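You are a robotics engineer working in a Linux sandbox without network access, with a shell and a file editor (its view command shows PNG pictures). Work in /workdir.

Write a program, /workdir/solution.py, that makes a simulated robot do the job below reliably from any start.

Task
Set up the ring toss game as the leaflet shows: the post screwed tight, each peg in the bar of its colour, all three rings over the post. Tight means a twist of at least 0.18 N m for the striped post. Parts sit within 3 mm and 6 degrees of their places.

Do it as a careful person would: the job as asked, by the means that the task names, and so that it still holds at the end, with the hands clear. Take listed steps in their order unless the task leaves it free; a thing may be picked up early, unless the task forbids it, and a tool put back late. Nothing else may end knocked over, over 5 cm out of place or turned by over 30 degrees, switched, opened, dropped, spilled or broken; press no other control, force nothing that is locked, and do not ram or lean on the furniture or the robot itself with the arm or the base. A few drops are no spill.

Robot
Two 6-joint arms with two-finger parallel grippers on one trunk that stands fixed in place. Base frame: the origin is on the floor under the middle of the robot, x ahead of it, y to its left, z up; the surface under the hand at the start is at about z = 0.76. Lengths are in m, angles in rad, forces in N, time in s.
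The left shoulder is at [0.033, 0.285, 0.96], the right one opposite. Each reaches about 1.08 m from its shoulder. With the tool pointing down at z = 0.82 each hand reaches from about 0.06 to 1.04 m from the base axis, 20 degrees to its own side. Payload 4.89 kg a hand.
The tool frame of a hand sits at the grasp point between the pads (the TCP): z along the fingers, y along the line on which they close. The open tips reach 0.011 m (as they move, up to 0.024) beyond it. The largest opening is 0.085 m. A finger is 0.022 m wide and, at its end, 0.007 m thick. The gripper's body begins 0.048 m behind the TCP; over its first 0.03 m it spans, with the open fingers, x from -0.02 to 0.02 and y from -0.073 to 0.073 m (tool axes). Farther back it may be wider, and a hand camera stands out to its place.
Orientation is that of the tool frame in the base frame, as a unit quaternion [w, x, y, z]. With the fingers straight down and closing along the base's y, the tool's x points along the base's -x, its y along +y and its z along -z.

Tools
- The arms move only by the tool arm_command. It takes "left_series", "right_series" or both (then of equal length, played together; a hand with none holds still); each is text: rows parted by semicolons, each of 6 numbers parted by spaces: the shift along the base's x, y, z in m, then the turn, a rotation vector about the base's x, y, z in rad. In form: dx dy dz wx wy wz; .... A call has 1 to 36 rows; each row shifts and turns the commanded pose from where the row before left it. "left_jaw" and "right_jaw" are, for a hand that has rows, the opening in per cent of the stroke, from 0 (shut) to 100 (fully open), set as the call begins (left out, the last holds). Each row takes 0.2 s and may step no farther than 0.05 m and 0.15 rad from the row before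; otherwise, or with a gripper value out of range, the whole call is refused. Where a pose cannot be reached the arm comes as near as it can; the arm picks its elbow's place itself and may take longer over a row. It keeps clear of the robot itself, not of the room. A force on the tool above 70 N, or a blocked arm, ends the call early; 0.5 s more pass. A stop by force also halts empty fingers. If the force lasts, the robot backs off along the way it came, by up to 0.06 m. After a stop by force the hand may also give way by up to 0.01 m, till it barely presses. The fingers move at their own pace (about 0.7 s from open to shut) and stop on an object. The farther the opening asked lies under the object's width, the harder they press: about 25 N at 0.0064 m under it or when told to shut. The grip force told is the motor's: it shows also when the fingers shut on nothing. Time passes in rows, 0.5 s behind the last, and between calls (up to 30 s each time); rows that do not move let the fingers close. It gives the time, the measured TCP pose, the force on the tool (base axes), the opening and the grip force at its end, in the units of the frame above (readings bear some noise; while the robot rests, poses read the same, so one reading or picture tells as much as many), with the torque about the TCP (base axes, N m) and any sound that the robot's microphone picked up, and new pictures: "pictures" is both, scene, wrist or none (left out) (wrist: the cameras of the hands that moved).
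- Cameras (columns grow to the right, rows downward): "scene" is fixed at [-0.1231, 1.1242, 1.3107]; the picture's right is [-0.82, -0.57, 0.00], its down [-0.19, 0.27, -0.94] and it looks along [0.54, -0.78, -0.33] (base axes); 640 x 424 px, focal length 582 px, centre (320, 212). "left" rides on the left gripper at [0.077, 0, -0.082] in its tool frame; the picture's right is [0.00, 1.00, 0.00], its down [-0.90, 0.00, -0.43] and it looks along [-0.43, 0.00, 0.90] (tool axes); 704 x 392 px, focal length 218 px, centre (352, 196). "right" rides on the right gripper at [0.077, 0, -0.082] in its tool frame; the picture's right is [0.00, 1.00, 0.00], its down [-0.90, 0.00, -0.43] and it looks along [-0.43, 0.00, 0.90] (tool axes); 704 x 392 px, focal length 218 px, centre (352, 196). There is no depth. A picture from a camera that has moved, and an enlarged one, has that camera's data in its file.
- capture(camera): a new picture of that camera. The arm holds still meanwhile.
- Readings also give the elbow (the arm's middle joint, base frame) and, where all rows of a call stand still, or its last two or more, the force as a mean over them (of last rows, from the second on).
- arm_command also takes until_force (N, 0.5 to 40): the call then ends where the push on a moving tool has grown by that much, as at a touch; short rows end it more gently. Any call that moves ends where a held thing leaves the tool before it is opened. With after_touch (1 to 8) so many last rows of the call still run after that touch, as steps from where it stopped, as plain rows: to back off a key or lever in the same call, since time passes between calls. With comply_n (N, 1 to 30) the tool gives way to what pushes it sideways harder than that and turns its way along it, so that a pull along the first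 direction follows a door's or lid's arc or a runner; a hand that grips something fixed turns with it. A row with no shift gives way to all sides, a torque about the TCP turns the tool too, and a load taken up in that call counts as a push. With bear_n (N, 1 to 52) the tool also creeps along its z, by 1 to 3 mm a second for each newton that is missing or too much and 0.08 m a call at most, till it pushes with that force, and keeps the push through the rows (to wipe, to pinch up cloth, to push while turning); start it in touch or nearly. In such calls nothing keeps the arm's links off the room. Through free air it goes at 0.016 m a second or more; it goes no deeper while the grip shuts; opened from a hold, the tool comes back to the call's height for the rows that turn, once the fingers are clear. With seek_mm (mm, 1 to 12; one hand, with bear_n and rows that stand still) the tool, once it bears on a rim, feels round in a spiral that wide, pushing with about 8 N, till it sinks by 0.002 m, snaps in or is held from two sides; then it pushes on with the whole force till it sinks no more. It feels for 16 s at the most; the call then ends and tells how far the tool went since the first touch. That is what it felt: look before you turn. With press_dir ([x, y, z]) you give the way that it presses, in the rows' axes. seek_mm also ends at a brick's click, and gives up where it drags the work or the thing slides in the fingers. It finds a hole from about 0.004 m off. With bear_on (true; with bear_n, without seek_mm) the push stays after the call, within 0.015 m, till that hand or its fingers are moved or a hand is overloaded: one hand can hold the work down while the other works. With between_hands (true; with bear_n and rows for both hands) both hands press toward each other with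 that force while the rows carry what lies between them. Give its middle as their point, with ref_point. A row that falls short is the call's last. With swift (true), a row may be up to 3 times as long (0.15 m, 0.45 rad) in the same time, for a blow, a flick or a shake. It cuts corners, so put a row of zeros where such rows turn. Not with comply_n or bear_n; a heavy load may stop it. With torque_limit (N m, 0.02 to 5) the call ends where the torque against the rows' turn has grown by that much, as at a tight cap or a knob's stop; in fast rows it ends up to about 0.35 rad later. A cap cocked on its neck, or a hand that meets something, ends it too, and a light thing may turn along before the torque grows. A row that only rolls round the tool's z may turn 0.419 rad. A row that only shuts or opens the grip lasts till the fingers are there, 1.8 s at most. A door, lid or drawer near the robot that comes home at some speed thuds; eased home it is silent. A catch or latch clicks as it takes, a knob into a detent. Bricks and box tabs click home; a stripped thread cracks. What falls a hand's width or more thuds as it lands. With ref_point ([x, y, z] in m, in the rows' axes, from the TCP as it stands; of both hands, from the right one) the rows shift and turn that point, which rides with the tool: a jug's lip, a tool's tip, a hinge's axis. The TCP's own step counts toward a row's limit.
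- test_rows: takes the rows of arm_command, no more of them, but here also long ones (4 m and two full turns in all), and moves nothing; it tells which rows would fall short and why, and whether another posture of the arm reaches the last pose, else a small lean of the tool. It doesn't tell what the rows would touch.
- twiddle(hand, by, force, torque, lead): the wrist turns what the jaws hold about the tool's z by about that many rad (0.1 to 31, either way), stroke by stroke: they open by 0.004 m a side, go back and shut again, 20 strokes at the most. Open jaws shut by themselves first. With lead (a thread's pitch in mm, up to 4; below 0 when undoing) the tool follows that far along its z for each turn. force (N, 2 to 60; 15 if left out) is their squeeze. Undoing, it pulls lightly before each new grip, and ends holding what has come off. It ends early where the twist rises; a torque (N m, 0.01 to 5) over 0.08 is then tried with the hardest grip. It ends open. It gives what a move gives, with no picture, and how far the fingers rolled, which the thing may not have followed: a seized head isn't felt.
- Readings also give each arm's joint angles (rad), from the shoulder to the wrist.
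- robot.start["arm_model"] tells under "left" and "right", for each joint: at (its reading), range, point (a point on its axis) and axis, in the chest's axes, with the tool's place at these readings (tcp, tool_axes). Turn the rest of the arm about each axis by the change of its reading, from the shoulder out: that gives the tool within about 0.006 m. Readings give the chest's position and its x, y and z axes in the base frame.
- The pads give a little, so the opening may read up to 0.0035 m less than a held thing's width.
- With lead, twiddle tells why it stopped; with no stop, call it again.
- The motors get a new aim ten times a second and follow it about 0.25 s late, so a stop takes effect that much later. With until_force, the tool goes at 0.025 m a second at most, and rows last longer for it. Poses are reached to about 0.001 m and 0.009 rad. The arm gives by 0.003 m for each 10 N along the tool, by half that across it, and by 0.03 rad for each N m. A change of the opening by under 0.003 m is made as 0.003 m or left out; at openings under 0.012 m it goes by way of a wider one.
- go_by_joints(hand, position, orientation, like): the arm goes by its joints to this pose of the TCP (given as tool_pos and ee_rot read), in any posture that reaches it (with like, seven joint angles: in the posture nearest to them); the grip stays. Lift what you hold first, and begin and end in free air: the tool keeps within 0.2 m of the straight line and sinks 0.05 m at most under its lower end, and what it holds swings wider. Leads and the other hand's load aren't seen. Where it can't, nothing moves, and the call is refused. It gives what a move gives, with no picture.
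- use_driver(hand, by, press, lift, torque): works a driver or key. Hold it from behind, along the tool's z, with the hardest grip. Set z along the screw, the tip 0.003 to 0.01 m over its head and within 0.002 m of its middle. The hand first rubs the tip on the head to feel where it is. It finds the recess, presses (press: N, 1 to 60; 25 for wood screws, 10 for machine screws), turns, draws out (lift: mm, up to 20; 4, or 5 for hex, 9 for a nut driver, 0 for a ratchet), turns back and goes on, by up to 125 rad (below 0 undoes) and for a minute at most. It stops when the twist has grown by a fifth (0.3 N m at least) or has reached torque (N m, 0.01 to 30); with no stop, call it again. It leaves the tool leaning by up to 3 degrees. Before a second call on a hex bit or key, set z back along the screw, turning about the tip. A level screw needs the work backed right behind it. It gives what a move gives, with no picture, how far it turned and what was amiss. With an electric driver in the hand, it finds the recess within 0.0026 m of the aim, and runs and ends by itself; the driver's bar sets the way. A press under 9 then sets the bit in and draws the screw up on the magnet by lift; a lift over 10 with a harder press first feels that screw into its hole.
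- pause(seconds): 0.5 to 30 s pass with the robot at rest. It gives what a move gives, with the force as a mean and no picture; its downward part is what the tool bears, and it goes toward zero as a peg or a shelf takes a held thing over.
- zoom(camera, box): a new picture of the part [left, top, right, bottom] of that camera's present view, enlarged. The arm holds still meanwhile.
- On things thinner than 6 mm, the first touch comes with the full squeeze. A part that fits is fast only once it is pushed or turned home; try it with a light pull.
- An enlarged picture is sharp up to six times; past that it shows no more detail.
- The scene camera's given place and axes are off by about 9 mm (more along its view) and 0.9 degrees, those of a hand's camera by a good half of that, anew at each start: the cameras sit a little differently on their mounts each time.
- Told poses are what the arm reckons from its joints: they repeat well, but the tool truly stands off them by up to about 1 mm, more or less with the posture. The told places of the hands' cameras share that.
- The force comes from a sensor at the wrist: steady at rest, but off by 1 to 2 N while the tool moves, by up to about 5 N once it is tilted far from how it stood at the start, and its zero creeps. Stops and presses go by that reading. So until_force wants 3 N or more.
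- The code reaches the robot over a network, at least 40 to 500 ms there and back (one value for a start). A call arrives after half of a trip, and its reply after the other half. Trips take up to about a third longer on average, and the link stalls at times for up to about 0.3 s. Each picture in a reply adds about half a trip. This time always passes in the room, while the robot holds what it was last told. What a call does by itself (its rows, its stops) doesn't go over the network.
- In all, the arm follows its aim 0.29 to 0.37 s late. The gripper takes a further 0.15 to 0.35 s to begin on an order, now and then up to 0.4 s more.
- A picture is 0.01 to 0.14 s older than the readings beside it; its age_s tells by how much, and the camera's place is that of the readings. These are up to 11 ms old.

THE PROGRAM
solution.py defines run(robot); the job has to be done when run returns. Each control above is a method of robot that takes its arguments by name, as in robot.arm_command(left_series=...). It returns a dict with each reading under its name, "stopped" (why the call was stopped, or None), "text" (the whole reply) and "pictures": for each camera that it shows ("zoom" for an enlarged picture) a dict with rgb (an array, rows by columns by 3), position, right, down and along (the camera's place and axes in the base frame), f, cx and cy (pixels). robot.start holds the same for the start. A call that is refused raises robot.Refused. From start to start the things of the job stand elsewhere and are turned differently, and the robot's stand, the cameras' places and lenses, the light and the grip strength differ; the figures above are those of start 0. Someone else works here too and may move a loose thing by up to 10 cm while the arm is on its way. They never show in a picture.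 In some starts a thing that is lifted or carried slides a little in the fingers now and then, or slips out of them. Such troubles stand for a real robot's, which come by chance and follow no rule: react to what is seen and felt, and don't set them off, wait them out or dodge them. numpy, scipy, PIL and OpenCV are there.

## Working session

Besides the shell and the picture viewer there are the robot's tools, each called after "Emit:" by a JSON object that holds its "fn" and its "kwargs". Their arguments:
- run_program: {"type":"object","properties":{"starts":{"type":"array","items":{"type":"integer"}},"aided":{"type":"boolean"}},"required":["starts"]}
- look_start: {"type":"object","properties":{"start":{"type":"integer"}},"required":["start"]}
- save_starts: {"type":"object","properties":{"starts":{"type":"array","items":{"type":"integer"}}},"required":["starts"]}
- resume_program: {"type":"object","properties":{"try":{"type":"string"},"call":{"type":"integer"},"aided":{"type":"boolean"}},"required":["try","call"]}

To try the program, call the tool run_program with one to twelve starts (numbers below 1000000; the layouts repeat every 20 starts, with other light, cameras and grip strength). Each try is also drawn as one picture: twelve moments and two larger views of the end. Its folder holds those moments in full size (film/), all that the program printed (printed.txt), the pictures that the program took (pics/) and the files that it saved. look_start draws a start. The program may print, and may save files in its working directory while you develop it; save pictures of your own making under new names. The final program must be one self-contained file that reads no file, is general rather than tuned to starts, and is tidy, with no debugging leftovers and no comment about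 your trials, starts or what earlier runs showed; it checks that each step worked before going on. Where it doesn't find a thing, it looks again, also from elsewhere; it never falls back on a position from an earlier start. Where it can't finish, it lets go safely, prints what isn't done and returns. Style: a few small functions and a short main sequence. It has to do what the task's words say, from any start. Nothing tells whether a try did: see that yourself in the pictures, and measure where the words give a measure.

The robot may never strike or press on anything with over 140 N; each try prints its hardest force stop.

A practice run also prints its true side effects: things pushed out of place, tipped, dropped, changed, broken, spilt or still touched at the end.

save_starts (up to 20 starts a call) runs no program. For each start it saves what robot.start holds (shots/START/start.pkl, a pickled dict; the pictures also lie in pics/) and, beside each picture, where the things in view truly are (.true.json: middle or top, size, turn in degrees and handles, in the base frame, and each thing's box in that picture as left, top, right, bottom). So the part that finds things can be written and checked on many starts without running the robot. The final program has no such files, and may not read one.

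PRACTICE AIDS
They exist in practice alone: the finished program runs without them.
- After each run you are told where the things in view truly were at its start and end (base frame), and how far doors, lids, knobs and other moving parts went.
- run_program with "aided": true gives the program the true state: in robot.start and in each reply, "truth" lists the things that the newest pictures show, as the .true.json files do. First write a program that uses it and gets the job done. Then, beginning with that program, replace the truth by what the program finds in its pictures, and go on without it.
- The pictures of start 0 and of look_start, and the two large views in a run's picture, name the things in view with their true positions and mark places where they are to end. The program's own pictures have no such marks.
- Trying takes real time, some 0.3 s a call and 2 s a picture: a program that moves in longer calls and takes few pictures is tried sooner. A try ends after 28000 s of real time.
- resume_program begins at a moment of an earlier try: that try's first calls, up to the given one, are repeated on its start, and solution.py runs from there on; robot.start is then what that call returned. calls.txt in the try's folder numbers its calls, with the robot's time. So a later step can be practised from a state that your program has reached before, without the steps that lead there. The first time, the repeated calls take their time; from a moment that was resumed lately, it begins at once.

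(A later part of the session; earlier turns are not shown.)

```bash
cd /workdir; mkdir -p dev; cat > dev/mont.py <<'E'
import pickle,sys,cv2,numpy as np
for g in range(5):
    rows=[]
    for s in range(g*4,g*4+4):
        d=pickle.load(open(f'shots/{s}/start.pkl','rb'))['pictures']
        r=[]
        for c in ('scene','left','right'):
            im=d[c]['rgb']; im=cv2.resize(im,(int(im.shape[1]*392/im.shape[0]),392)); r.append(im)
        r=np.hstack(r).copy(); cv2.putText(r,str(s),(5,30),0,1,(255,255,0),2)
        rows.append(r)
    w=min(r.shape[1] for r in rows)
    cv2.imwrite(f'dev/m{g}.png',np.vstack([r[:,:w] for r in rows])[...,::-1])
E
python3 dev/mont.py
python3 - <<'E'
import json,pickle
for s in range(20):
    th={}
    for c in ('scene','left','right'):
        for t in json.load(open(f'/workdir/shots/{s}/pics/000_{c}.true.json'))['things']:
            th[(t['name'],tuple(t['centre']))]=t
    st=pickle.load(open(f'/workdir/shots/{s}/start.pkl','rb'))
    print('---',s,st['left_tool_pos'],st['right_tool_pos'],st['chest position'],st['pictures']['scene']['position'],st['pictures']['left']['f'],st['pictures']['right']['f'])
    for k,t in sorted(th.items()):
        if 'biscuit' in t['name']: continue
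        print('  ',t['name'],t['centre'],t['size'],t['yaw'],t['tilt'],t['foot_top_z'],{a:b for a,b in t.items() if a not in('name','centre','size','yaw','tilt','foot_top_z','box')} or '')
E
```

```text
--- 0 [0.5832, 0.1782, 1.0497] [0.6193, -0.3985, 1.022] [0.0, -0.0001, 0.9599] [-0.1231  1.1242  1.3107] 217.9 217.9
   bar board [0.642, 0.409, 0.771] [0.27, 0.24, 0.023] -91.0 0 [0.76, 0.783] 
   lifebuoy ring [0.699, -0.408, 0.776] [0.092, 0.092, 0.017] 112.0 11 [0.757, 0.795] 
   lifebuoy ring [0.708, 0.483, 0.777] [0.092, 0.092, 0.017] -91.0 0 [0.769, 0.786] 
   lifebuoy ring [0.726, -0.195, 0.777] [0.092, 0.092, 0.017] -155.0 0 [0.769, 0.786] 
   peg board [0.662, -0.265, 0.774] [0.27, 0.24, 0.029] -90.0 0 [0.76, 0.789] 
   red cross bar [0.642, 0.409, 0.78] [0.3, 0.036, 0.022] -49.0 0 [0.769, 0.791] 
   red peg [0.577, -0.364, 0.818] [0.022, 0.022, 0.091] -90.0 0 [0.773, 0.864] 
   red peg [0.577, -0.166, 0.818] [0.022, 0.022, 0.091] -90.0 0 [0.773, 0.864] 
   striped menu card [0.877, -0.404, 0.799] [0.175, 0.1, 0.001] -121.0 51 [0.76, 0.838] 
   striped post [0.574, 0.341, 0.828] [0.029, 0.029, 0.119] -91.0 0 [0.769, 0.888] 
   yellow base bar [0.64, 0.038, 0.777] [0.238, 0.238, 0.035] 171.0 0 [0.76, 0.795] 
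   yellow peg [0.577, -0.298, 0.818] [0.022, 0.022, 0.091] -90.0 0 [0.773, 0.864] 
   yellow peg [0.577, -0.232, 0.818] [0.022, 0.022, 0.091] -90.0 0 [0.773, 0.864] 
--- 1 [0.5091, 0.2343, 1.101] [0.592, -0.2536, 1.0755] [0.0, 0.0, 0.96] [0.2817 0.9493 1.2176] 217.9 217.9
   bar board [0.686, 0.428, 0.771] [0.27, 0.24, 0.023] -90.0 0 [0.76, 0.783] 
   lifebuoy ring [0.744, -0.181, 0.777] [0.092, 0.092, 0.017] -105.0 0 [0.769, 0.786] 
   lifebuoy ring [0.75, 0.503, 0.777] [0.092, 0.092, 0.017] -90.0 0 [0.769, 0.786] 
   lifebuoy ring [0.766, -0.36, 0.776] [0.092, 0.092, 0.017] 23.0 11 [0.757, 0.796] 
   peg board [0.715, -0.218, 0.774] [0.27, 0.24, 0.029] -90.0 0 [0.76, 0.789] 
   red cross bar [0.686, 0.428, 0.78] [0.3, 0.036, 0.022] -48.0 0 [0.769, 0.791] 
   red peg [0.63, -0.317, 0.818] [0.022, 0.022, 0.091] -90.0 0 [0.773, 0.864] 
   red peg [0.63, -0.119, 0.818] [0.022, 0.022, 0.091] -90.0 0 [0.773, 0.864] 
   striped menu card [0.927, -0.354, 0.799] [0.175, 0.1, 0.001] -121.0 51 [0.76, 0.838] 
   striped post [0.62, 0.358, 0.828] [0.029, 0.029, 0.119] -90.0 0 [0.769, 0.888] 
   yellow base bar [0.71, 0.089, 0.777] [0.238, 0.238, 0.035] 172.0 0 [0.76, 0.795] 
   yellow peg [0.63, -0.251, 0.818] [0.022, 0.022, 0.091] -90.0 0 [0.773, 0.864] 
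   yellow peg [0.63, -0.185, 0.818] [0.022, 0.022, 0.091] -90.0 0 [0.773, 0.864] 
--- 2 [0.5542, 0.083, 1.1012] [0.6713, -0.4478, 1.0561] [0.0001, 0.0, 0.9598] [-0.0484  0.5694  1.1307] 217.9 217.9
   bar board [0.695, 0.231, 0.771] [0.27, 0.24, 0.023] -93.0 0 [0.76, 0.783] 
   lifebuoy ring [0.763, -0.485, 0.777] [0.092, 0.092, 0.017] -179.0 0 [0.769, 0.786] 
   lifebuoy ring [0.763, -0.339, 0.777] [0.092, 0.092, 0.017] 69.0 0 [0.769, 0.786] 
   lifebuoy ring [0.763, 0.302, 0.777] [0.092, 0.092, 0.017] -93.0 0 [0.769, 0.786] 
   peg board [0.697, -0.374, 0.774] [0.27, 0.24, 0.029] -91.0 0 [0.76, 0.789] 
   red cross bar [0.695, 0.231, 0.78] [0.3, 0.036, 0.022] -51.0 0 [0.769, 0.791] 
   red peg [0.609, -0.471, 0.818] [0.022, 0.022, 0.091] -91.0 0 [0.773, 0.864] 
   red peg [0.614, -0.273, 0.818] [0.022, 0.022, 0.091] -91.0 0 [0.773, 0.864] 
   striped menu card [0.927, -0.504, 0.799] [0.175, 0.1, 0.001] -121.0 51 [0.76, 0.838] 
   striped post [0.625, 0.165, 0.828] [0.029, 0.029, 0.119] -93.0 0 [0.769, 0.888] 
   yellow base bar [0.71, -0.083, 0.777] [0.238, 0.238, 0.035] -91.0 0 [0.76, 0.795] 
   yellow peg [0.611, -0.405, 0.818] [0.022, 0.022, 0.091] -91.0 0 [0.773, 0.864] 
   yellow peg [0.612, -0.339, 0.818] [0.022, 0.022, 0.091] -91.0 0 [0.773, 0.864] 
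--- 3 [0.5466, 0.1255, 1.0548] [0.5329, -0.386, 1.0081] [0.0001, 0.0001, 0.9597] [0.2865 0.7902 1.2609] 217.9 217.9
   bar board [0.748, 0.306, 0.771] [0.27, 0.24, 0.023] -87.0 0 [0.76, 0.783] 
   lifebuoy ring [0.772, -0.447, 0.777] [0.092, 0.092, 0.017] 23.0 0 [0.769, 0.786] 
   lifebuoy ring [0.795, -0.274, 0.777] [0.092, 0.092, 0.017] -73.0 0 [0.769, 0.786] 
   lifebuoy ring [0.808, 0.385, 0.777] [0.092, 0.092, 0.017] -87.0 0 [0.769, 0.786] 
   peg board [0.751, -0.337, 0.774] [0.27, 0.24, 0.029] -93.0 0 [0.76, 0.789] 
   red cross bar [0.748, 0.306, 0.78] [0.3, 0.036, 0.022] -45.0 0 [0.769, 0.791] 
   red peg [0.661, -0.432, 0.818] [0.022, 0.022, 0.091] -93.0 0 [0.773, 0.864] 
   red peg [0.672, -0.234, 0.818] [0.022, 0.022, 0.091] -93.0 0 [0.773, 0.864] 
   striped post [0.686, 0.233, 0.828] [0.029, 0.029, 0.119] -87.0 0 [0.769, 0.888] 
   yellow base bar [0.732, -0.024, 0.777] [0.238, 0.238, 0.035] 81.0 0 [0.76, 0.795] 
   yellow peg [0.665, -0.366, 0.818] [0.022, 0.022, 0.091] -93.0 0 [0.773, 0.864] 
   yellow peg [0.668, -0.3, 0.818] [0.022, 0.022, 0.091] -93.0 0 [0.773, 0.864] 
--- 4 [0.543, 0.1406, 1.0606] [0.4825, -0.2854, 1.1056] [-0.0, -0.0001, 0.9603] [ 0.3964 -0.8486  1.2514] 217.9 217.9
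   bar board [0.756, 0.313, 0.771] [0.27, 0.24, 0.023] -89.0 0 [0.76, 0.783] 
   lifebuoy ring [0.774, -0.401, 0.777] [0.092, 0.092, 0.017] -176.0 0 [0.769, 0.786] 
   lifebuoy ring [0.794, -0.275, 0.777] [0.092, 0.092, 0.017] 155.0 0 [0.769, 0.786] 
   lifebuoy ring [0.819, 0.388, 0.777] [0.092, 0.092, 0.017] -89.0 0 [0.769, 0.786] 
   peg board [0.755, -0.303, 0.774] [0.27, 0.24, 0.029] -89.0 0 [0.76, 0.789] 
   red cross bar [0.756, 0.313, 0.78] [0.3, 0.036, 0.022] -47.0 0 [0.769, 0.791] 
   red peg [0.669, -0.205, 0.818] [0.022, 0.022, 0.091] -89.0 0 [0.773, 0.864] 
   red peg [0.671, -0.403, 0.818] [0.022, 0.022, 0.091] -89.0 0 [0.773, 0.864] 
   striped post [0.691, 0.242, 0.828] [0.029, 0.029, 0.119] -89.0 0 [0.769, 0.888] 
   yellow base bar [0.776, 0.024, 0.777] [0.238, 0.238, 0.035] -94.0 0 [0.76, 0.795] 
   yellow peg [0.67, -0.337, 0.818] [0.022, 0.022, 0.091] -89.0 0 [0.773, 0.864] 
   yellow peg [0.67, -0.271, 0.818] [0.022, 0.022, 0.091] -89.0 0 [0.773, 0.864] 
--- 5 [0.5398, 0.1528, 1.0984] [0.6517, -0.3591, 1.0301] [0.0, 0.0001, 0.96] [0.3546 0.8302 1.1552] 217.9 217.9
   bar board [0.739, 0.296, 0.771] [0.27, 0.24, 0.023] -90.0 0 [0.76, 0.783] 
   lifebuoy ring [0.775, -0.432, 0.777] [0.092, 0.092, 0.017] -6.0 0 [0.769, 0.786] 
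   lifebuoy ring [0.799, -0.238, 0.777] [0.092, 0.092, 0.017] 125.0 0 [0.769, 0.786] 
   lifebuoy ring [0.804, 0.371, 0.777] [0.092, 0.092, 0.017] -90.0 0 [0.769, 0.786] 
   peg board [0.761, -0.322, 0.774] [0.27, 0.24, 0.029] -89.0 0 [0.76, 0.789] 
   red cross bar [0.739, 0.296, 0.78] [0.3, 0.036, 0.022] -48.0 0 [0.769, 0.791] 
   red peg [0.675, -0.224, 0.818] [0.022, 0.022, 0.091] -89.0 0 [0.773, 0.864] 
   red peg [0.677, -0.422, 0.818] [0.022, 0.022, 0.091] -89.0 0 [0.773, 0.864] 
   striped menu card [0.977, -0.454, 0.799] [0.175, 0.1, 0.001] -121.0 51 [0.76, 0.838] 
   striped post [0.673, 0.226, 0.828] [0.029, 0.029, 0.119] -90.0 0 [0.769, 0.888] 
   yellow base bar [0.747, -0.027, 0.777] [0.238, 0.238, 0.035] -91.0 0 [0.76, 0.795] 
   yellow peg [0.676, -0.356, 0.818] [0.022, 0.022, 0.091] -89.0 0 [0.773, 0.864] 
   yellow peg [0.676, -0.29, 0.818] [0.022, 0.022, 0.091] -89.0 0 [0.773, 0.864] 
--- 6 [0.5478, 0.1196, 1.0992] [0.5747, -0.3575, 1.0826] [0.0001, 0.0001, 0.9599] [-0.0413 -0.7508  1.2225] 217.9 217.9
   bar board [0.61, 0.322, 0.771] [0.27, 0.24, 0.023] -89.0 0 [0.76, 0.783] 
   lifebuoy ring [0.617, -0.23, 0.777] [0.092, 0.092, 0.017] 161.0 0 [0.769, 0.786] 
   lifebuoy ring [0.641, -0.42, 0.777] [0.092, 0.092, 0.017] -138.0 0 [0.769, 0.786] 
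   lifebuoy ring [0.673, 0.397, 0.777] [0.092, 0.092, 0.017] -89.0 0 [0.769, 0.786] 
   peg board [0.613, -0.336, 0.774] [0.27, 0.24, 0.029] -93.0 0 [0.76, 0.789] 
   red cross bar [0.61, 0.322, 0.78] [0.3, 0.036, 0.022] -47.0 0 [0.769, 0.791] 
   red peg [0.523, -0.431, 0.818] [0.022, 0.022, 0.091] -93.0 0 [0.773, 0.864] 
   red peg [0.533, -0.233, 0.818] [0.022, 0.022, 0.091] -93.0 0 [0.773, 0.864] 
   ring toss leaflet [0.87, -0.02, 0.893] [0.42, 0.193, 0.265] -90.0 0 [0.76, 1.025] 
   striped menu card [0.827, -0.454, 0.799] [0.175, 0.1, 0.001] -121.0 51 [0.76, 0.838] 
   striped post [0.545, 0.251, 0.828] [0.029, 0.029, 0.119] -89.0 0 [0.769, 0.888] 
   yellow base bar [0.618, -0.014, 0.777] [0.238, 0.238, 0.035] -83.0 0 [0.76, 0.795] 
   yellow peg [0.526, -0.365, 0.818] [0.022, 0.022, 0.091] -93.0 0 [0.773, 0.864] 
   yellow peg [0.53, -0.299, 0.818] [0.022, 0.022, 0.091] -93.0 0 [0.773, 0.864] 
--- 7 [0.65, 0.1935, 1.0523] [0.5242, -0.3477, 1.082] [-0.0, 0.0, 0.9602] [0.1536 0.8575 1.1217] 217.9 217.9
   bar board [0.597, 0.324, 0.771] [0.27, 0.24, 0.023] -87.0 0 [0.76, 0.783] 
   lifebuoy ring [0.633, -0.438, 0.777] [0.092, 0.092, 0.017] -163.0 0 [0.769, 0.786] 
   lifebuoy ring [0.656, 0.403, 0.777] [0.092, 0.092, 0.017] -87.0 0 [0.769, 0.786] 
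   lifebuoy ring [0.663, -0.299, 0.777] [0.092, 0.092, 0.017] 121.0 0 [0.769, 0.786] 
   peg board [0.602, -0.309, 0.774] [0.27, 0.24, 0.029] -91.0 0 [0.76, 0.789] 
   red cross bar [0.597, 0.324, 0.78] [0.3, 0.036, 0.022] -45.0 0 [0.769, 0.791] 
   red peg [0.515, -0.406, 0.818] [0.022, 0.022, 0.091] -91.0 0 [0.773, 0.864] 
   red peg [0.519, -0.208, 0.818] [0.022, 0.022, 0.091] -91.0 0 [0.773, 0.864] 
   ring toss leaflet [0.87, -0.02, 0.893] [0.42, 0.193, 0.265] -90.0 0 [0.76, 1.025] 
   striped menu card [0.844, 0.356, 0.802] [0.16, 0.098, 0.001] -55.0 59 [0.76, 0.844] 
   striped post [0.535, 0.25, 0.828] [0.029, 0.029, 0.119] -87.0 0 [0.769, 0.888] 
   yellow base bar [0.605, -0.025, 0.777] [0.238, 0.238, 0.035] -91.0 0 [0.76, 0.795] 
   yellow peg [0.516, -0.34, 0.818] [0.022, 0.022, 0.091] -91.0 0 [0.773, 0.864] 
   yellow peg [0.518, -0.274, 0.818] [0.022, 0.022, 0.091] -91.0 0 [0.773, 0.864] 
--- 8 [0.7105, 0.2445, 1.0042] [0.6128, -0.2851, 1.0729] [0.0, 0.0002, 0.9601] [0.3322 0.9088 1.1488] 217.9 217.9
   bar board [0.752, 0.349, 0.771] [0.27, 0.24, 0.023] -94.0 0 [0.76, 0.783] 
   lifebuoy ring [0.733, -0.195, 0.777] [0.092, 0.092, 0.017] 95.0 0 [0.769, 0.786] 
   lifebuoy ring [0.82, 0.42, 0.777] [0.092, 0.092, 0.017] -94.0 0 [0.769, 0.786] 
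   lifebuoy ring [0.829, -0.358, 0.777] [0.092, 0.092, 0.017] 90.0 0 [0.769, 0.786] 
   peg board [0.747, -0.283, 0.774] [0.27, 0.24, 0.029] -87.0 0 [0.76, 0.789] 
   red cross bar [0.752, 0.349, 0.78] [0.3, 0.036, 0.022] -52.0 0 [0.769, 0.791] 
   red peg [0.656, -0.189, 0.818] [0.022, 0.022, 0.091] -87.0 0 [0.773, 0.864] 
   red peg [0.668, -0.387, 0.818] [0.022, 0.022, 0.091] -87.0 0 [0.773, 0.864] 
   ring toss leaflet [1.02, 0.03, 0.893] [0.42, 0.193, 0.265] -90.0 0 [0.76, 1.025] 
   striped menu card [0.994, 0.406, 0.802] [0.16, 0.098, 0.001] -55.0 59 [0.76, 0.844] 
   striped post [0.682, 0.283, 0.828] [0.029, 0.029, 0.119] -94.0 0 [0.769, 0.888] 
   yellow base bar [0.749, 0.048, 0.777] [0.238, 0.238, 0.035] 12.0 0 [0.76, 0.795] 
   yellow peg [0.66, -0.255, 0.818] [0.022, 0.022, 0.091] -87.0 0 [0.773, 0.864] 
   yellow peg [0.664, -0.321, 0.818] [0.022, 0.022, 0.091] -87.0 0 [0.773, 0.864] 
--- 9 [0.5978, 0.2098, 1.0056] [0.5423, -0.2747, 1.0715] [0.0002, -0.0001, 0.96] [ 0.0476 -0.7241  1.3203] 217.9 217.9
   bar board [0.712, 0.315, 0.771] [0.27, 0.24, 0.023] -90.0 0 [0.76, 0.783] 
   lifebuoy ring [0.71, -0.259, 0.777] [0.092, 0.092, 0.017] -167.0 0 [0.769, 0.786] 
   lifebuoy ring [0.714, -0.447, 0.777] [0.092, 0.092, 0.017] 134.0 0 [0.769, 0.786] 
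   lifebuoy ring [0.776, 0.39, 0.777] [0.092, 0.092, 0.017] -90.0 0 [0.769, 0.786] 
   peg board [0.699, -0.337, 0.774] [0.27, 0.24, 0.029] -96.0 0 [0.76, 0.789] 
   red cross bar [0.712, 0.315, 0.78] [0.3, 0.036, 0.022] -48.0 0 [0.769, 0.791] 
   red peg [0.605, -0.427, 0.818] [0.022, 0.022, 0.091] -96.0 0 [0.773, 0.864] 
   red peg [0.624, -0.23, 0.818] [0.022, 0.022, 0.091] -96.0 0 [0.773, 0.864] 
   striped menu card [0.944, 0.356, 0.802] [0.16, 0.098, 0.001] -55.0 59 [0.76, 0.844] 
   striped post [0.646, 0.245, 0.828] [0.029, 0.029, 0.119] -90.0 0 [0.769, 0.888] 
   yellow base bar [0.71, 0.003, 0.777] [0.238, 0.238, 0.035] -102.0 0 [0.76, 0.795] 
   yellow peg [0.612, -0.361, 0.818] [0.022, 0.022, 0.091] -96.0 0 [0.773, 0.864] 
   yellow peg [0.618, -0.296, 0.818] [0.022, 0.022, 0.091] -96.0 0 [0.773, 0.864] 
--- 10 [0.6171, 0.0991, 1.0485] [0.5702, -0.4358, 1.0714] [-0.0, -0.0001, 0.9601] [ 0.0391 -0.736   1.3149] 217.9 217.9
   bar board [0.751, 0.212, 0.771] [0.27, 0.24, 0.023] -93.0 0 [0.76, 0.783] 
   lifebuoy ring [0.794, -0.5, 0.777] [0.092, 0.092, 0.017] 127.0 0 [0.769, 0.786] 
   lifebuoy ring [0.809, -0.357, 0.777] [0.092, 0.092, 0.017] -135.0 0 [0.769, 0.786] 
   lifebuoy ring [0.819, 0.283, 0.777] [0.092, 0.092, 0.017] -93.0 0 [0.769, 0.786] 
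   peg board [0.752, -0.452, 0.774] [0.27, 0.24, 0.029] -84.0 0 [0.76, 0.789] 
   red cross bar [0.751, 0.212, 0.78] [0.3, 0.036, 0.022] -51.0 0 [0.769, 0.791] 
   red peg [0.658, -0.362, 0.818] [0.022, 0.022, 0.091] -84.0 0 [0.773, 0.864] 
   red peg [0.678, -0.559, 0.818] [0.022, 0.022, 0.091] -84.0 0 [0.773, 0.864] 
   striped post [0.681, 0.145, 0.828] [0.029, 0.029, 0.119] -93.0 0 [0.769, 0.888] 
   yellow base bar [0.747, -0.073, 0.777] [0.238, 0.238, 0.035] -88.0 0 [0.76, 0.795] 
   yellow peg [0.664, -0.428, 0.818] [0.022, 0.022, 0.091] -84.0 0 [0.773, 0.864] 
   yellow peg [0.671, -0.494, 0.818] [0.022, 0.022, 0.091] -84.0 0 [0.773, 0.864] 
--- 11 [0.5543, 0.0827, 1.0784] [0.5185, -0.3621, 1.0791] [-0.0, -0.0001, 0.96] [0.1166 1.0629 1.447 ] 217.9 217.9
   bar board [0.612, 0.265, 0.771] [0.27, 0.24, 0.023] -90.0 0 [0.76, 0.783] 
   lifebuoy ring [0.63, -0.461, 0.777] [0.092, 0.092, 0.017] -61.0 0 [0.769, 0.786] 
   lifebuoy ring [0.676, 0.34, 0.777] [0.092, 0.092, 0.017] -90.0 0 [0.769, 0.786] 
   lifebuoy ring [0.681, -0.263, 0.777] [0.092, 0.092, 0.017] 62.0 0 [0.769, 0.786] 
   peg board [0.613, -0.363, 0.774] [0.27, 0.24, 0.029] -91.0 0 [0.76, 0.789] 
   red cross bar [0.612, 0.265, 0.78] [0.3, 0.036, 0.022] -48.0 0 [0.769, 0.791] 
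   red peg [0.527, -0.462, 0.818] [0.022, 0.022, 0.091] -91.0 0 [0.773, 0.864] 
   red peg [0.529, -0.264, 0.818] [0.022, 0.022, 0.091] -91.0 0 [0.773, 0.864] 
   ring toss leaflet [0.87, -0.07, 0.893] [0.42, 0.193, 0.265] -90.0 0 [0.76, 1.025] 
   striped menu card [0.827, -0.504, 0.799] [0.175, 0.1, 0.001] -121.0 51 [0.76, 0.838] 
   striped post [0.546, 0.195, 0.828] [0.029, 0.029, 0.119] -90.0 0 [0.769, 0.888] 
   yellow base bar [0.614, -0.038, 0.777] [0.238, 0.238, 0.035] -80.0 0 [0.76, 0.795] 
   yellow peg [0.528, -0.396, 0.818] [0.022, 0.022, 0.091] -91.0 0 [0.773, 0.864] 
   yellow peg [0.528, -0.33, 0.818] [0.022, 0.022, 0.091] -91.0 0 [0.773, 0.864] 
--- 12 [0.5289, 0.1861, 1.0302] [0.5772, -0.2577, 1.0302] [0.0, -0.0, 0.9599] [-0.0064  1.0709  1.3559] 217.9 217.9
   bar board [0.762, 0.365, 0.771] [0.27, 0.24, 0.023] -90.0 0 [0.76, 0.783] 
   lifebuoy ring [0.783, -0.378, 0.777] [0.092, 0.092, 0.017] -62.0 0 [0.769, 0.786] 
   lifebuoy ring [0.789, -0.185, 0.777] [0.092, 0.092, 0.017] 35.0 0 [0.769, 0.786] 
   lifebuoy ring [0.826, 0.44, 0.777] [0.092, 0.092, 0.017] -90.0 0 [0.769, 0.786] 
   peg board [0.756, -0.284, 0.774] [0.27, 0.24, 0.029] -96.0 0 [0.76, 0.789] 
   red cross bar [0.762, 0.365, 0.78] [0.3, 0.036, 0.022] -48.0 0 [0.769, 0.791] 
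   red peg [0.661, -0.373, 0.818] [0.022, 0.022, 0.091] -96.0 0 [0.773, 0.864] 
   red peg [0.682, -0.177, 0.818] [0.022, 0.022, 0.091] -96.0 0 [0.773, 0.864] 
   striped post [0.696, 0.295, 0.828] [0.029, 0.029, 0.119] -90.0 0 [0.769, 0.888] 
   yellow base bar [0.764, 0.054, 0.777] [0.238, 0.238, 0.035] -88.0 0 [0.76, 0.795] 
   yellow peg [0.668, -0.308, 0.818] [0.022, 0.022, 0.091] -96.0 0 [0.773, 0.864] 
   yellow peg [0.675, -0.242, 0.818] [0.022, 0.022, 0.091] -96.0 0 [0.773, 0.864] 
--- 13 [0.5566, 0.0623, 1.0348] [0.5453, -0.4631, 1.0747] [0.0, -0.0, 0.9601] [0.0204 1.0474 1.2381] 217.9 217.9
   bar board [0.698, 0.241, 0.771] [0.27, 0.24, 0.023] -89.0 0 [0.76, 0.783] 
   lifebuoy ring [0.748, -0.27, 0.777] [0.092, 0.092, 0.017] 107.0 0 [0.769, 0.786] 
   lifebuoy ring [0.761, 0.317, 0.777] [0.092, 0.092, 0.017] -89.0 0 [0.769, 0.786] 
   lifebuoy ring [0.772, -0.451, 0.777] [0.092, 0.092, 0.017] -29.0 0 [0.769, 0.786] 
   peg board [0.703, -0.369, 0.774] [0.27, 0.24, 0.029] -89.0 0 [0.76, 0.789] 
   red cross bar [0.698, 0.241, 0.78] [0.3, 0.036, 0.022] -47.0 0 [0.769, 0.791] 
   red peg [0.615, -0.272, 0.818] [0.022, 0.022, 0.091] -89.0 0 [0.773, 0.864] 
   red peg [0.62, -0.47, 0.818] [0.022, 0.022, 0.091] -89.0 0 [0.773, 0.864] 
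   striped post [0.634, 0.169, 0.828] [0.029, 0.029, 0.119] -89.0 0 [0.769, 0.888] 
   yellow base bar [0.692, -0.047, 0.777] [0.238, 0.238, 0.035] -91.0 0 [0.76, 0.795] 
   yellow peg [0.617, -0.338, 0.818] [0.022, 0.022, 0.091] -89.0 0 [0.773, 0.864] 
   yellow peg [0.619, -0.404, 0.818] [0.022, 0.022, 0.091] -89.0 0 [0.773, 0.864] 
--- 14 [0.5192, 0.2121, 1.1098] [0.6325, -0.2887, 1.0046] [-0.0001, 0.0, 0.9601] [0.1554 0.8719 1.1111] 217.9 217.9
   lifebuoy ring [0.741, -0.141, 0.777] [0.092, 0.092, 0.017] -153.0 0 [0.769, 0.786] 
   lifebuoy ring [0.781, -0.34, 0.777] [0.092, 0.092, 0.017] 14.0 0 [0.769, 0.786] 
   lifebuoy ring [0.815, 0.482, 0.777] [0.092, 0.092, 0.017] -92.0 0 [0.769, 0.786] 
   peg board [0.738, -0.241, 0.774] [0.27, 0.24, 0.029] -91.0 0 [0.76, 0.789] 
   red cross bar [0.748, 0.409, 0.78] [0.3, 0.036, 0.022] -50.0 0 [0.769, 0.791] 
   red peg [0.651, -0.338, 0.818] [0.022, 0.022, 0.091] -91.0 0 [0.773, 0.864] 
   red peg [0.655, -0.14, 0.818] [0.022, 0.022, 0.091] -91.0 0 [0.773, 0.864] 
   side plate [0.73, -0.64, 0.77] [0.2, 0.197, 0.02] -90.0 0 [0.76, 0.78] 
   striped menu card [0.977, -0.354, 0.799] [0.175, 0.1, 0.001] -121.0 51 [0.76, 0.838] 
   striped post [0.679, 0.342, 0.828] [0.029, 0.029, 0.119] -92.0 0 [0.769, 0.888] 
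   yellow base bar [0.744, 0.082, 0.777] [0.238, 0.238, 0.035] -92.0 0 [0.76, 0.795] 
   yellow peg [0.652, -0.272, 0.818] [0.022, 0.022, 0.091] -91.0 0 [0.773, 0.864] 
   yellow peg [0.654, -0.206, 0.818] [0.022, 0.022, 0.091] -91.0 0 [0.773, 0.864] 
--- 15 [0.5559, 0.0698, 1.0932] [0.6282, -0.357, 1.0422] [-0.0001, -0.0, 0.9599] [0.2614 0.7587 1.2706] 217.9 217.9
   bar board [0.647, 0.274, 0.771] [0.27, 0.24, 0.023] -93.0 0 [0.76, 0.783] 
   lifebuoy ring [0.681, -0.401, 0.777] [0.092, 0.092, 0.017] 81.0 0 [0.769, 0.786] 
   lifebuoy ring [0.713, -0.262, 0.777] [0.092, 0.092, 0.017] 97.0 0 [0.769, 0.786] 
   lifebuoy ring [0.714, 0.346, 0.777] [0.092, 0.092, 0.017] -93.0 0 [0.769, 0.786] 
   peg board [0.65, -0.381, 0.774] [0.27, 0.24, 0.029] -88.0 0 [0.76, 0.789] 
   red cross bar [0.647, 0.274, 0.78] [0.3, 0.036, 0.022] -51.0 0 [0.769, 0.791] 
   red peg [0.561, -0.285, 0.818] [0.022, 0.022, 0.091] -88.0 0 [0.773, 0.864] 
   red peg [0.568, -0.483, 0.818] [0.022, 0.022, 0.091] -88.0 0 [0.773, 0.864] 
   striped menu card [0.877, -0.504, 0.799] [0.175, 0.1, 0.001] -121.0 51 [0.76, 0.838] 
   striped post [0.577, 0.208, 0.828] [0.029, 0.029, 0.119] -93.0 0 [0.769, 0.888] 
   yellow base bar [0.656, -0.022, 0.777] [0.238, 0.238, 0.035] -90.0 0 [0.76, 0.795] 
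   yellow peg [0.564, -0.351, 0.818] [0.022, 0.022, 0.091] -88.0 0 [0.773, 0.864] 
   yellow peg [0.566, -0.417, 0.818] [0.022, 0.022, 0.091] -88.0 0 [0.773, 0.864] 
--- 16 [0.5277, 0.1899, 1.0563] [0.5598, -0.2781, 1.0765] [0.0, 0.0002, 0.9602] [ 0.137  -0.8211  1.2718] 217.9 217.9
   bar board [0.707, 0.314, 0.771] [0.27, 0.24, 0.023] -88.0 0 [0.76, 0.783] 
   lifebuoy ring [0.752, -0.249, 0.777] [0.092, 0.092, 0.017] -70.0 0 [0.769, 0.786] 
   lifebuoy ring [0.768, -0.441, 0.777] [0.092, 0.092, 0.017] -45.0 0 [0.769, 0.786] 
   lifebuoy ring [0.769, 0.391, 0.777] [0.092, 0.092, 0.017] -88.0 0 [0.769, 0.786] 
   peg board [0.712, -0.315, 0.774] [0.27, 0.24, 0.029] -90.0 0 [0.76, 0.789] 
   red cross bar [0.707, 0.314, 0.78] [0.3, 0.036, 0.022] -46.0 0 [0.769, 0.791] 
   red peg [0.627, -0.414, 0.818] [0.022, 0.022, 0.091] -90.0 0 [0.773, 0.864] 
   red peg [0.627, -0.216, 0.818] [0.022, 0.022, 0.091] -90.0 0 [0.773, 0.864] 
   striped post [0.644, 0.242, 0.828] [0.029, 0.029, 0.119] -88.0 0 [0.769, 0.888] 
   yellow base bar [0.709, -0.012, 0.777] [0.238, 0.238, 0.035] -169.0 0 [0.76, 0.795] 
   yellow peg [0.627, -0.348, 0.818] [0.022, 0.022, 0.091] -90.0 0 [0.773, 0.864] 
   yellow peg [0.627, -0.282, 0.818] [0.022, 0.022, 0.091] -90.0 0 [0.773, 0.864] 
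--- 17 [0.5501, 0.1048, 1.102] [0.5927, -0.5313, 1.0592] [-0.0001, 0.0001, 0.9602] [0.0326 1.0853 1.3426] 217.9 217.9
   bar board [0.636, 0.293, 0.771] [0.27, 0.24, 0.023] -90.0 0 [0.76, 0.783] 
   lifebuoy ring [0.691, -0.487, 0.777] [0.092, 0.092, 0.017] -85.0 0 [0.769, 0.786] 
   lifebuoy ring [0.701, 0.368, 0.777] [0.092, 0.092, 0.017] -90.0 0 [0.769, 0.786] 
   lifebuoy ring [0.714, -0.296, 0.777] [0.092, 0.092, 0.017] -120.0 0 [0.769, 0.786] 
   peg board [0.653, -0.382, 0.774] [0.27, 0.24, 0.029] -84.0 0 [0.76, 0.789] 
   red cross bar [0.636, 0.293, 0.78] [0.3, 0.036, 0.022] -48.0 0 [0.769, 0.791] 
   red peg [0.558, -0.293, 0.818] [0.022, 0.022, 0.091] -84.0 0 [0.773, 0.864] 
   red peg [0.579, -0.489, 0.818] [0.022, 0.022, 0.091] -84.0 0 [0.773, 0.864] 
   side plate [0.63, -0.79, 0.77] [0.2, 0.197, 0.02] -90.0 0 [0.76, 0.78] 
   striped menu card [0.877, -0.504, 0.799] [0.175, 0.1, 0.001] -121.0 51 [0.76, 0.838] 
   striped post [0.57, 0.224, 0.828] [0.029, 0.029, 0.119] -90.0 0 [0.769, 0.888] 
   yellow base bar [0.67, -0.079, 0.777] [0.238, 0.238, 0.035] -174.0 0 [0.76, 0.795] 
   yellow peg [0.565, -0.358, 0.818] [0.022, 0.022, 0.091] -84.0 0 [0.773, 0.864] 
   yellow peg [0.572, -0.424, 0.818] [0.022, 0.022, 0.091] -84.0 0 [0.773, 0.864] 
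--- 18 [0.5447, 0.1317, 1.1009] [0.6572, -0.38, 1.0816] [-0.0001, -0.0, 0.96] [-0.1016 -1.0748  1.4367] 217.9 217.9
   bar board [0.601, 0.286, 0.771] [0.27, 0.24, 0.023] -88.0 0 [0.76, 0.783] 
   lifebuoy ring [0.61, -0.441, 0.777] [0.092, 0.092, 0.017] 17.0 0 [0.769, 0.786] 
   lifebuoy ring [0.652, -0.237, 0.777] [0.092, 0.092, 0.017] 16.0 0 [0.769, 0.786] 
   lifebuoy ring [0.663, 0.363, 0.777] [0.092, 0.092, 0.017] -88.0 0 [0.769, 0.786] 
   peg board [0.589, -0.335, 0.774] [0.27, 0.24, 0.029] -90.0 0 [0.76, 0.789] 
   red cross bar [0.601, 0.286, 0.78] [0.3, 0.036, 0.022] -46.0 0 [0.769, 0.791] 
   red peg [0.504, -0.434, 0.818] [0.022, 0.022, 0.091] -90.0 0 [0.773, 0.864] 
   red peg [0.504, -0.236, 0.818] [0.022, 0.022, 0.091] -90.0 0 [0.773, 0.864] 
   striped menu card [0.827, -0.454, 0.799] [0.175, 0.1, 0.001] -121.0 51 [0.76, 0.838] 
   striped post [0.538, 0.214, 0.828] [0.029, 0.029, 0.119] -88.0 0 [0.769, 0.888] 
   yellow base bar [0.595, -0.015, 0.777] [0.238, 0.238, 0.035] 79.0 0 [0.76, 0.795] 
   yellow peg [0.504, -0.368, 0.818] [0.022, 0.022, 0.091] -90.0 0 [0.773, 0.864] 
   yellow peg [0.504, -0.302, 0.818] [0.022, 0.022, 0.091] -90.0 0 [0.773, 0.864] 
--- 19 [0.5438, 0.137, 1.1038] [0.5673, -0.366, 1.1053] [0.0002, -0.0001, 0.9599] [-0.168   0.9156  1.4105] 217.9 217.9
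   bar board [0.694, 0.323, 0.771] [0.27, 0.24, 0.023] -88.0 0 [0.76, 0.783] 
   lifebuoy ring [0.731, -0.364, 0.777] [0.092, 0.092, 0.017] -35.0 0 [0.769, 0.786] 
   lifebuoy ring [0.742, -0.175, 0.777] [0.092, 0.092, 0.017] 37.0 0 [0.769, 0.786] 
   lifebuoy ring [0.756, 0.4, 0.777] [0.092, 0.092, 0.017] -88.0 0 [0.769, 0.786] 
   peg board [0.71, -0.291, 0.774] [0.27, 0.24, 0.029] -87.0 0 [0.76, 0.789] 
   red cross bar [0.694, 0.323, 0.78] [0.3, 0.036, 0.022] -46.0 0 [0.769, 0.791] 
   red peg [0.62, -0.196, 0.818] [0.022, 0.022, 0.091] -87.0 0 [0.773, 0.864] 
   red peg [0.63, -0.393, 0.818] [0.022, 0.022, 0.091] -87.0 0 [0.773, 0.864] 
   striped post [0.63, 0.251, 0.828] [0.029, 0.029, 0.119] -88.0 0 [0.769, 0.888] 
   yellow base bar [0.732, 0.042, 0.777] [0.238, 0.238, 0.035] -87.0 0 [0.76, 0.795] 
   yellow peg [0.624, -0.262, 0.818] [0.022, 0.022, 0.091] -87.0 0 [0.773, 0.864] 
   yellow peg [0.627, -0.328, 0.818] [0.022, 0.022, 0.091] -87.0 0 [0.773, 0.864] 
```

View /workdir/dev/m0.png

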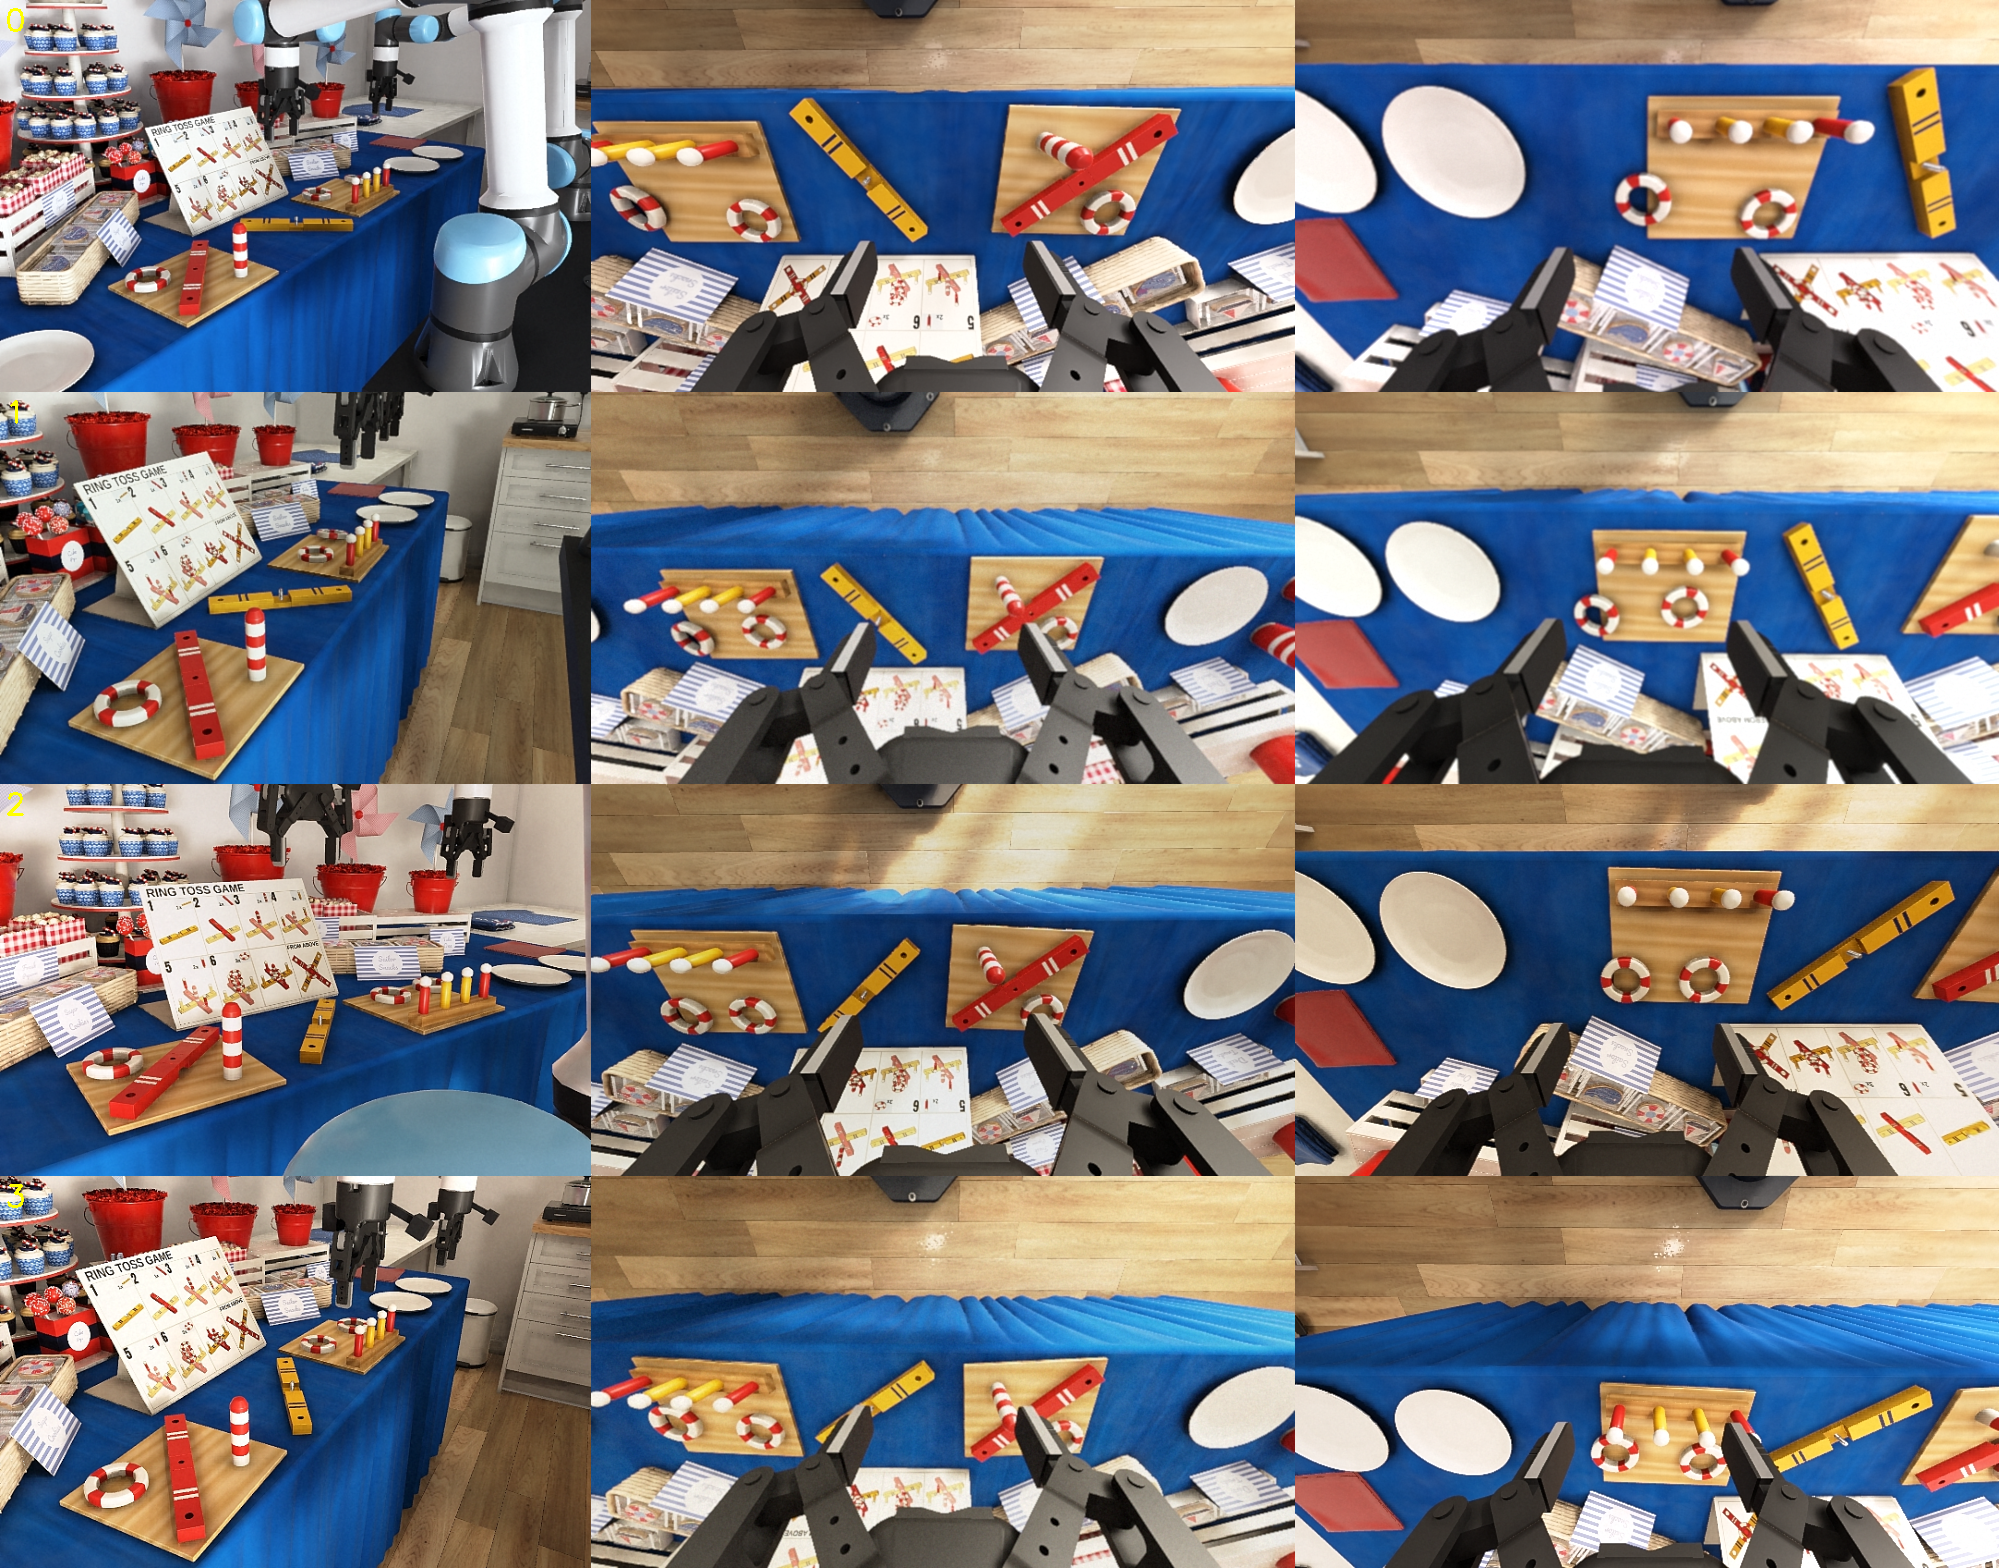

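```bash
cd /workdir; cat > solution.py <<'E'
import numpy as np
from PIL import Image
def run(robot):
    def z(cam, box, name):
        r = robot.zoom(camera=cam, box=box)
        p = r['pictures']['zoom']
        print(name, p['rgb'].shape, {k:v for k,v in p.items() if k!='rgb'}, r['time'] if 'time' in r else None)
        print(r['text'])
        Image.fromarray(p['rgb']).save(name+'.png')
    z('scene',[150,95,370,270],'leaf')
    z('scene',[150,95,270,190],'leafa')
    z('scene',[250,95,370,190],'leafb')
    z('scene',[165,180,285,275],'leafc')
    z('scene',[260,170,380,265],'leafd')
    z('scene',[305,225,385,305],'ybar')
    z('scene',[70,230,320,390],'rbar')
    z('scene',[370,185,555,280],'pegs')
E
```

```text
(no output)
```

Emit:
{"fn": "run_program", "kwargs": {"starts": [2]}}

```text
start 2: the program ran to its end; ended at 4 s after 8 calls; force stops 0; side effects: none; picture: runs/002_start2/film.png
truly, at the start (base frame, m): yellow base bar middle [0.71, -0.083, 0.777], turned -91.0 degrees; red cross bar middle [0.695, 0.231, 0.78], turned -51.0 degrees; red peg middle [0.614, -0.273, 0.818], turned -91.0 degrees; yellow peg middle [0.612, -0.339, 0.818], turned -91.0 degrees; yellow peg middle [0.611, -0.405, 0.818], turned -91.0 degrees; red peg middle [0.609, -0.471, 0.818], turned -91.0 degrees; lifebuoy ring middle [0.763, 0.302, 0.777], turned -93.0 degrees; lifebuoy ring middle [0.763, -0.339, 0.777], turned 69.0 degrees; lifebuoy ring middle [0.763, -0.485, 0.777], turned -179.0 degrees; striped post middle [0.625, 0.165, 0.828], turned -93.0 degrees; peg board middle [0.697, -0.374, 0.774], turned -91.0 degrees; striped menu card middle [0.927, -0.504, 0.799], turned -121.0 degrees; bar board middle [0.695, 0.231, 0.771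], turned -93.0 degrees; wrapped lifebuoy biscuit middle [0.944, -0.637, 0.831], turned -119.0 degrees; wrapped whale biscuit middle [1.004, -0.535, 0.831], turned -119.0 degrees; wrapped lifebuoy biscuit middle [0.945, -0.636, 0.813], turned -122.0 degrees
truly, at the end (base frame, m): yellow base bar middle [0.71, -0.083, 0.777], turned -91.0 degrees; red cross bar middle [0.695, 0.231, 0.78], turned -51.0 degrees; red peg middle [0.614, -0.273, 0.818], turned -91.0 degrees; yellow peg middle [0.612, -0.339, 0.818], turned -91.0 degrees; yellow peg middle [0.611, -0.405, 0.818], turned -91.0 degrees; red peg middle [0.609, -0.471, 0.818], turned -91.0 degrees; lifebuoy ring middle [0.763, 0.302, 0.777], turned -93.0 degrees; lifebuoy ring middle [0.763, -0.339, 0.777], turned 69.0 degrees; lifebuoy ring middle [0.763, -0.485, 0.777], turned -179.0 degrees; striped post middle [0.625, 0.165, 0.828], turned -93.0 degrees; peg board middle [0.697, -0.374, 0.774], turned -91.0 degrees; striped menu card middle [0.927, -0.504, 0.799], turned -121.0 degrees; bar board middle [0.695, 0.231, 0.771], turned -93.0 degrees; wrapped lifebuoy biscuit middle [0.944, -0.637, 0.831], turned -119.0 degrees; wrapped whale biscuit middle [1.004, -0.535, 0.831], turned -119.0 degrees; wrapped lifebuoy biscuit middle [0.945, -0.636, 0.813], turned -122.0 degrees
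leaf (424, 640, 3) {'position': array([-0.0484,  0.5694,  1.1307]), 'right': array([-0.6107, -0.7919,  0.    ]), 'down': array([-0.1967,  0.1517, -0.9687]), 'along': array([ 0.767 , -0.5916, -0.2484]), 'f': 1411.2, 'cx': 465.4, 'cy': 283.5, 'age_s': 0.134} None
2.42 times; it has an f, cx and cy of its own
leafa (424, 640, 3) {'position': array([-0.0484,  0.5694,  1.1307]), 'right': array([-0.6107, -0.7919,  0.    ]), 'down': array([-0.1967,  0.1517, -0.9687]), 'along': array([ 0.767 , -0.5916, -0.2484]), 'f': 2599.6, 'cx': 810.9, 'cy': 522.2, 'age_s': 0.115} None
4.46 times; it has an f, cx and cy of its own
leafb (424, 640, 3) {'position': array([-0.0484,  0.5694,  1.1307]), 'right': array([-0.6107, -0.7919,  0.    ]), 'down': array([-0.1967,  0.1517, -0.9687]), 'along': array([ 0.767 , -0.5916, -0.2484]), 'f': 2599.6, 'cx': 364.6, 'cy': 522.2, 'age_s': 0.119} None
4.46 times; it has an f, cx and cy of its own
leafc (424, 640, 3) {'position': array([-0.0484,  0.5694,  1.1307]), 'right': array([-0.6107, -0.7919,  0.    ]), 'down': array([-0.1967,  0.1517, -0.9687]), 'along': array([ 0.767 , -0.5916, -0.2484]), 'f': 2599.6, 'cx': 744.0, 'cy': 142.8, 'age_s': 0.133} None
4.46 times; it has an f, cx and cy of its own
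leafd (424, 640, 3) {'position': array([-0.0484,  0.5694,  1.1307]), 'right': array([-0.6107, -0.7919,  0.    ]), 'down': array([-0.1967,  0.1517, -0.9687]), 'along': array([ 0.767 , -0.5916, -0.2484]), 'f': 2599.6, 'cx': 320.0, 'cy': 187.5, 'age_s': 0.134} None
4.46 times; it has an f, cx and cy of its own
ybar (424, 640, 3) {'position': array([-0.0484,  0.5694,  1.1307]), 'right': array([-0.6107, -0.7919,  0.    ]), 'down': array([-0.1967,  0.1517, -0.9687]), 'along': array([ 0.767 , -0.5916, -0.2484]), 'f': 3087.1, 'cx': 187.5, 'cy': -68.9, 'age_s': 0.111} None
5.30 times; it has an f, cx and cy of its own
rbar (424, 640, 3) {'position': array([-0.0484,  0.5694,  1.1307]), 'right': array([-0.6107, -0.7919,  0.    ]), 'down': array([-0.1967,  0.1517, -0.9687]), 'along': array([ 0.767 , -0.5916, -0.2484]), 'f': 1491.1, 'cx': 640.0, 'cy': -38.9, 'age_s': 0.112} None
2.56 times; it has an f, cx and cy of its own
pegs (424, 640, 3) {'position': array([-0.0484,  0.5694,  1.1307]), 'right': array([-0.6107, -0.7919,  0.    ]), 'down': array([-0.1967,  0.1517, -0.9687]), 'along': array([ 0.767 , -0.5916, -0.2484]), 'f': 2015.0, 'cx': -173.0, 'cy': 141.1, 'age_s': 0.122} None
3.46 times; it has an f, cx and cy of its own
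```

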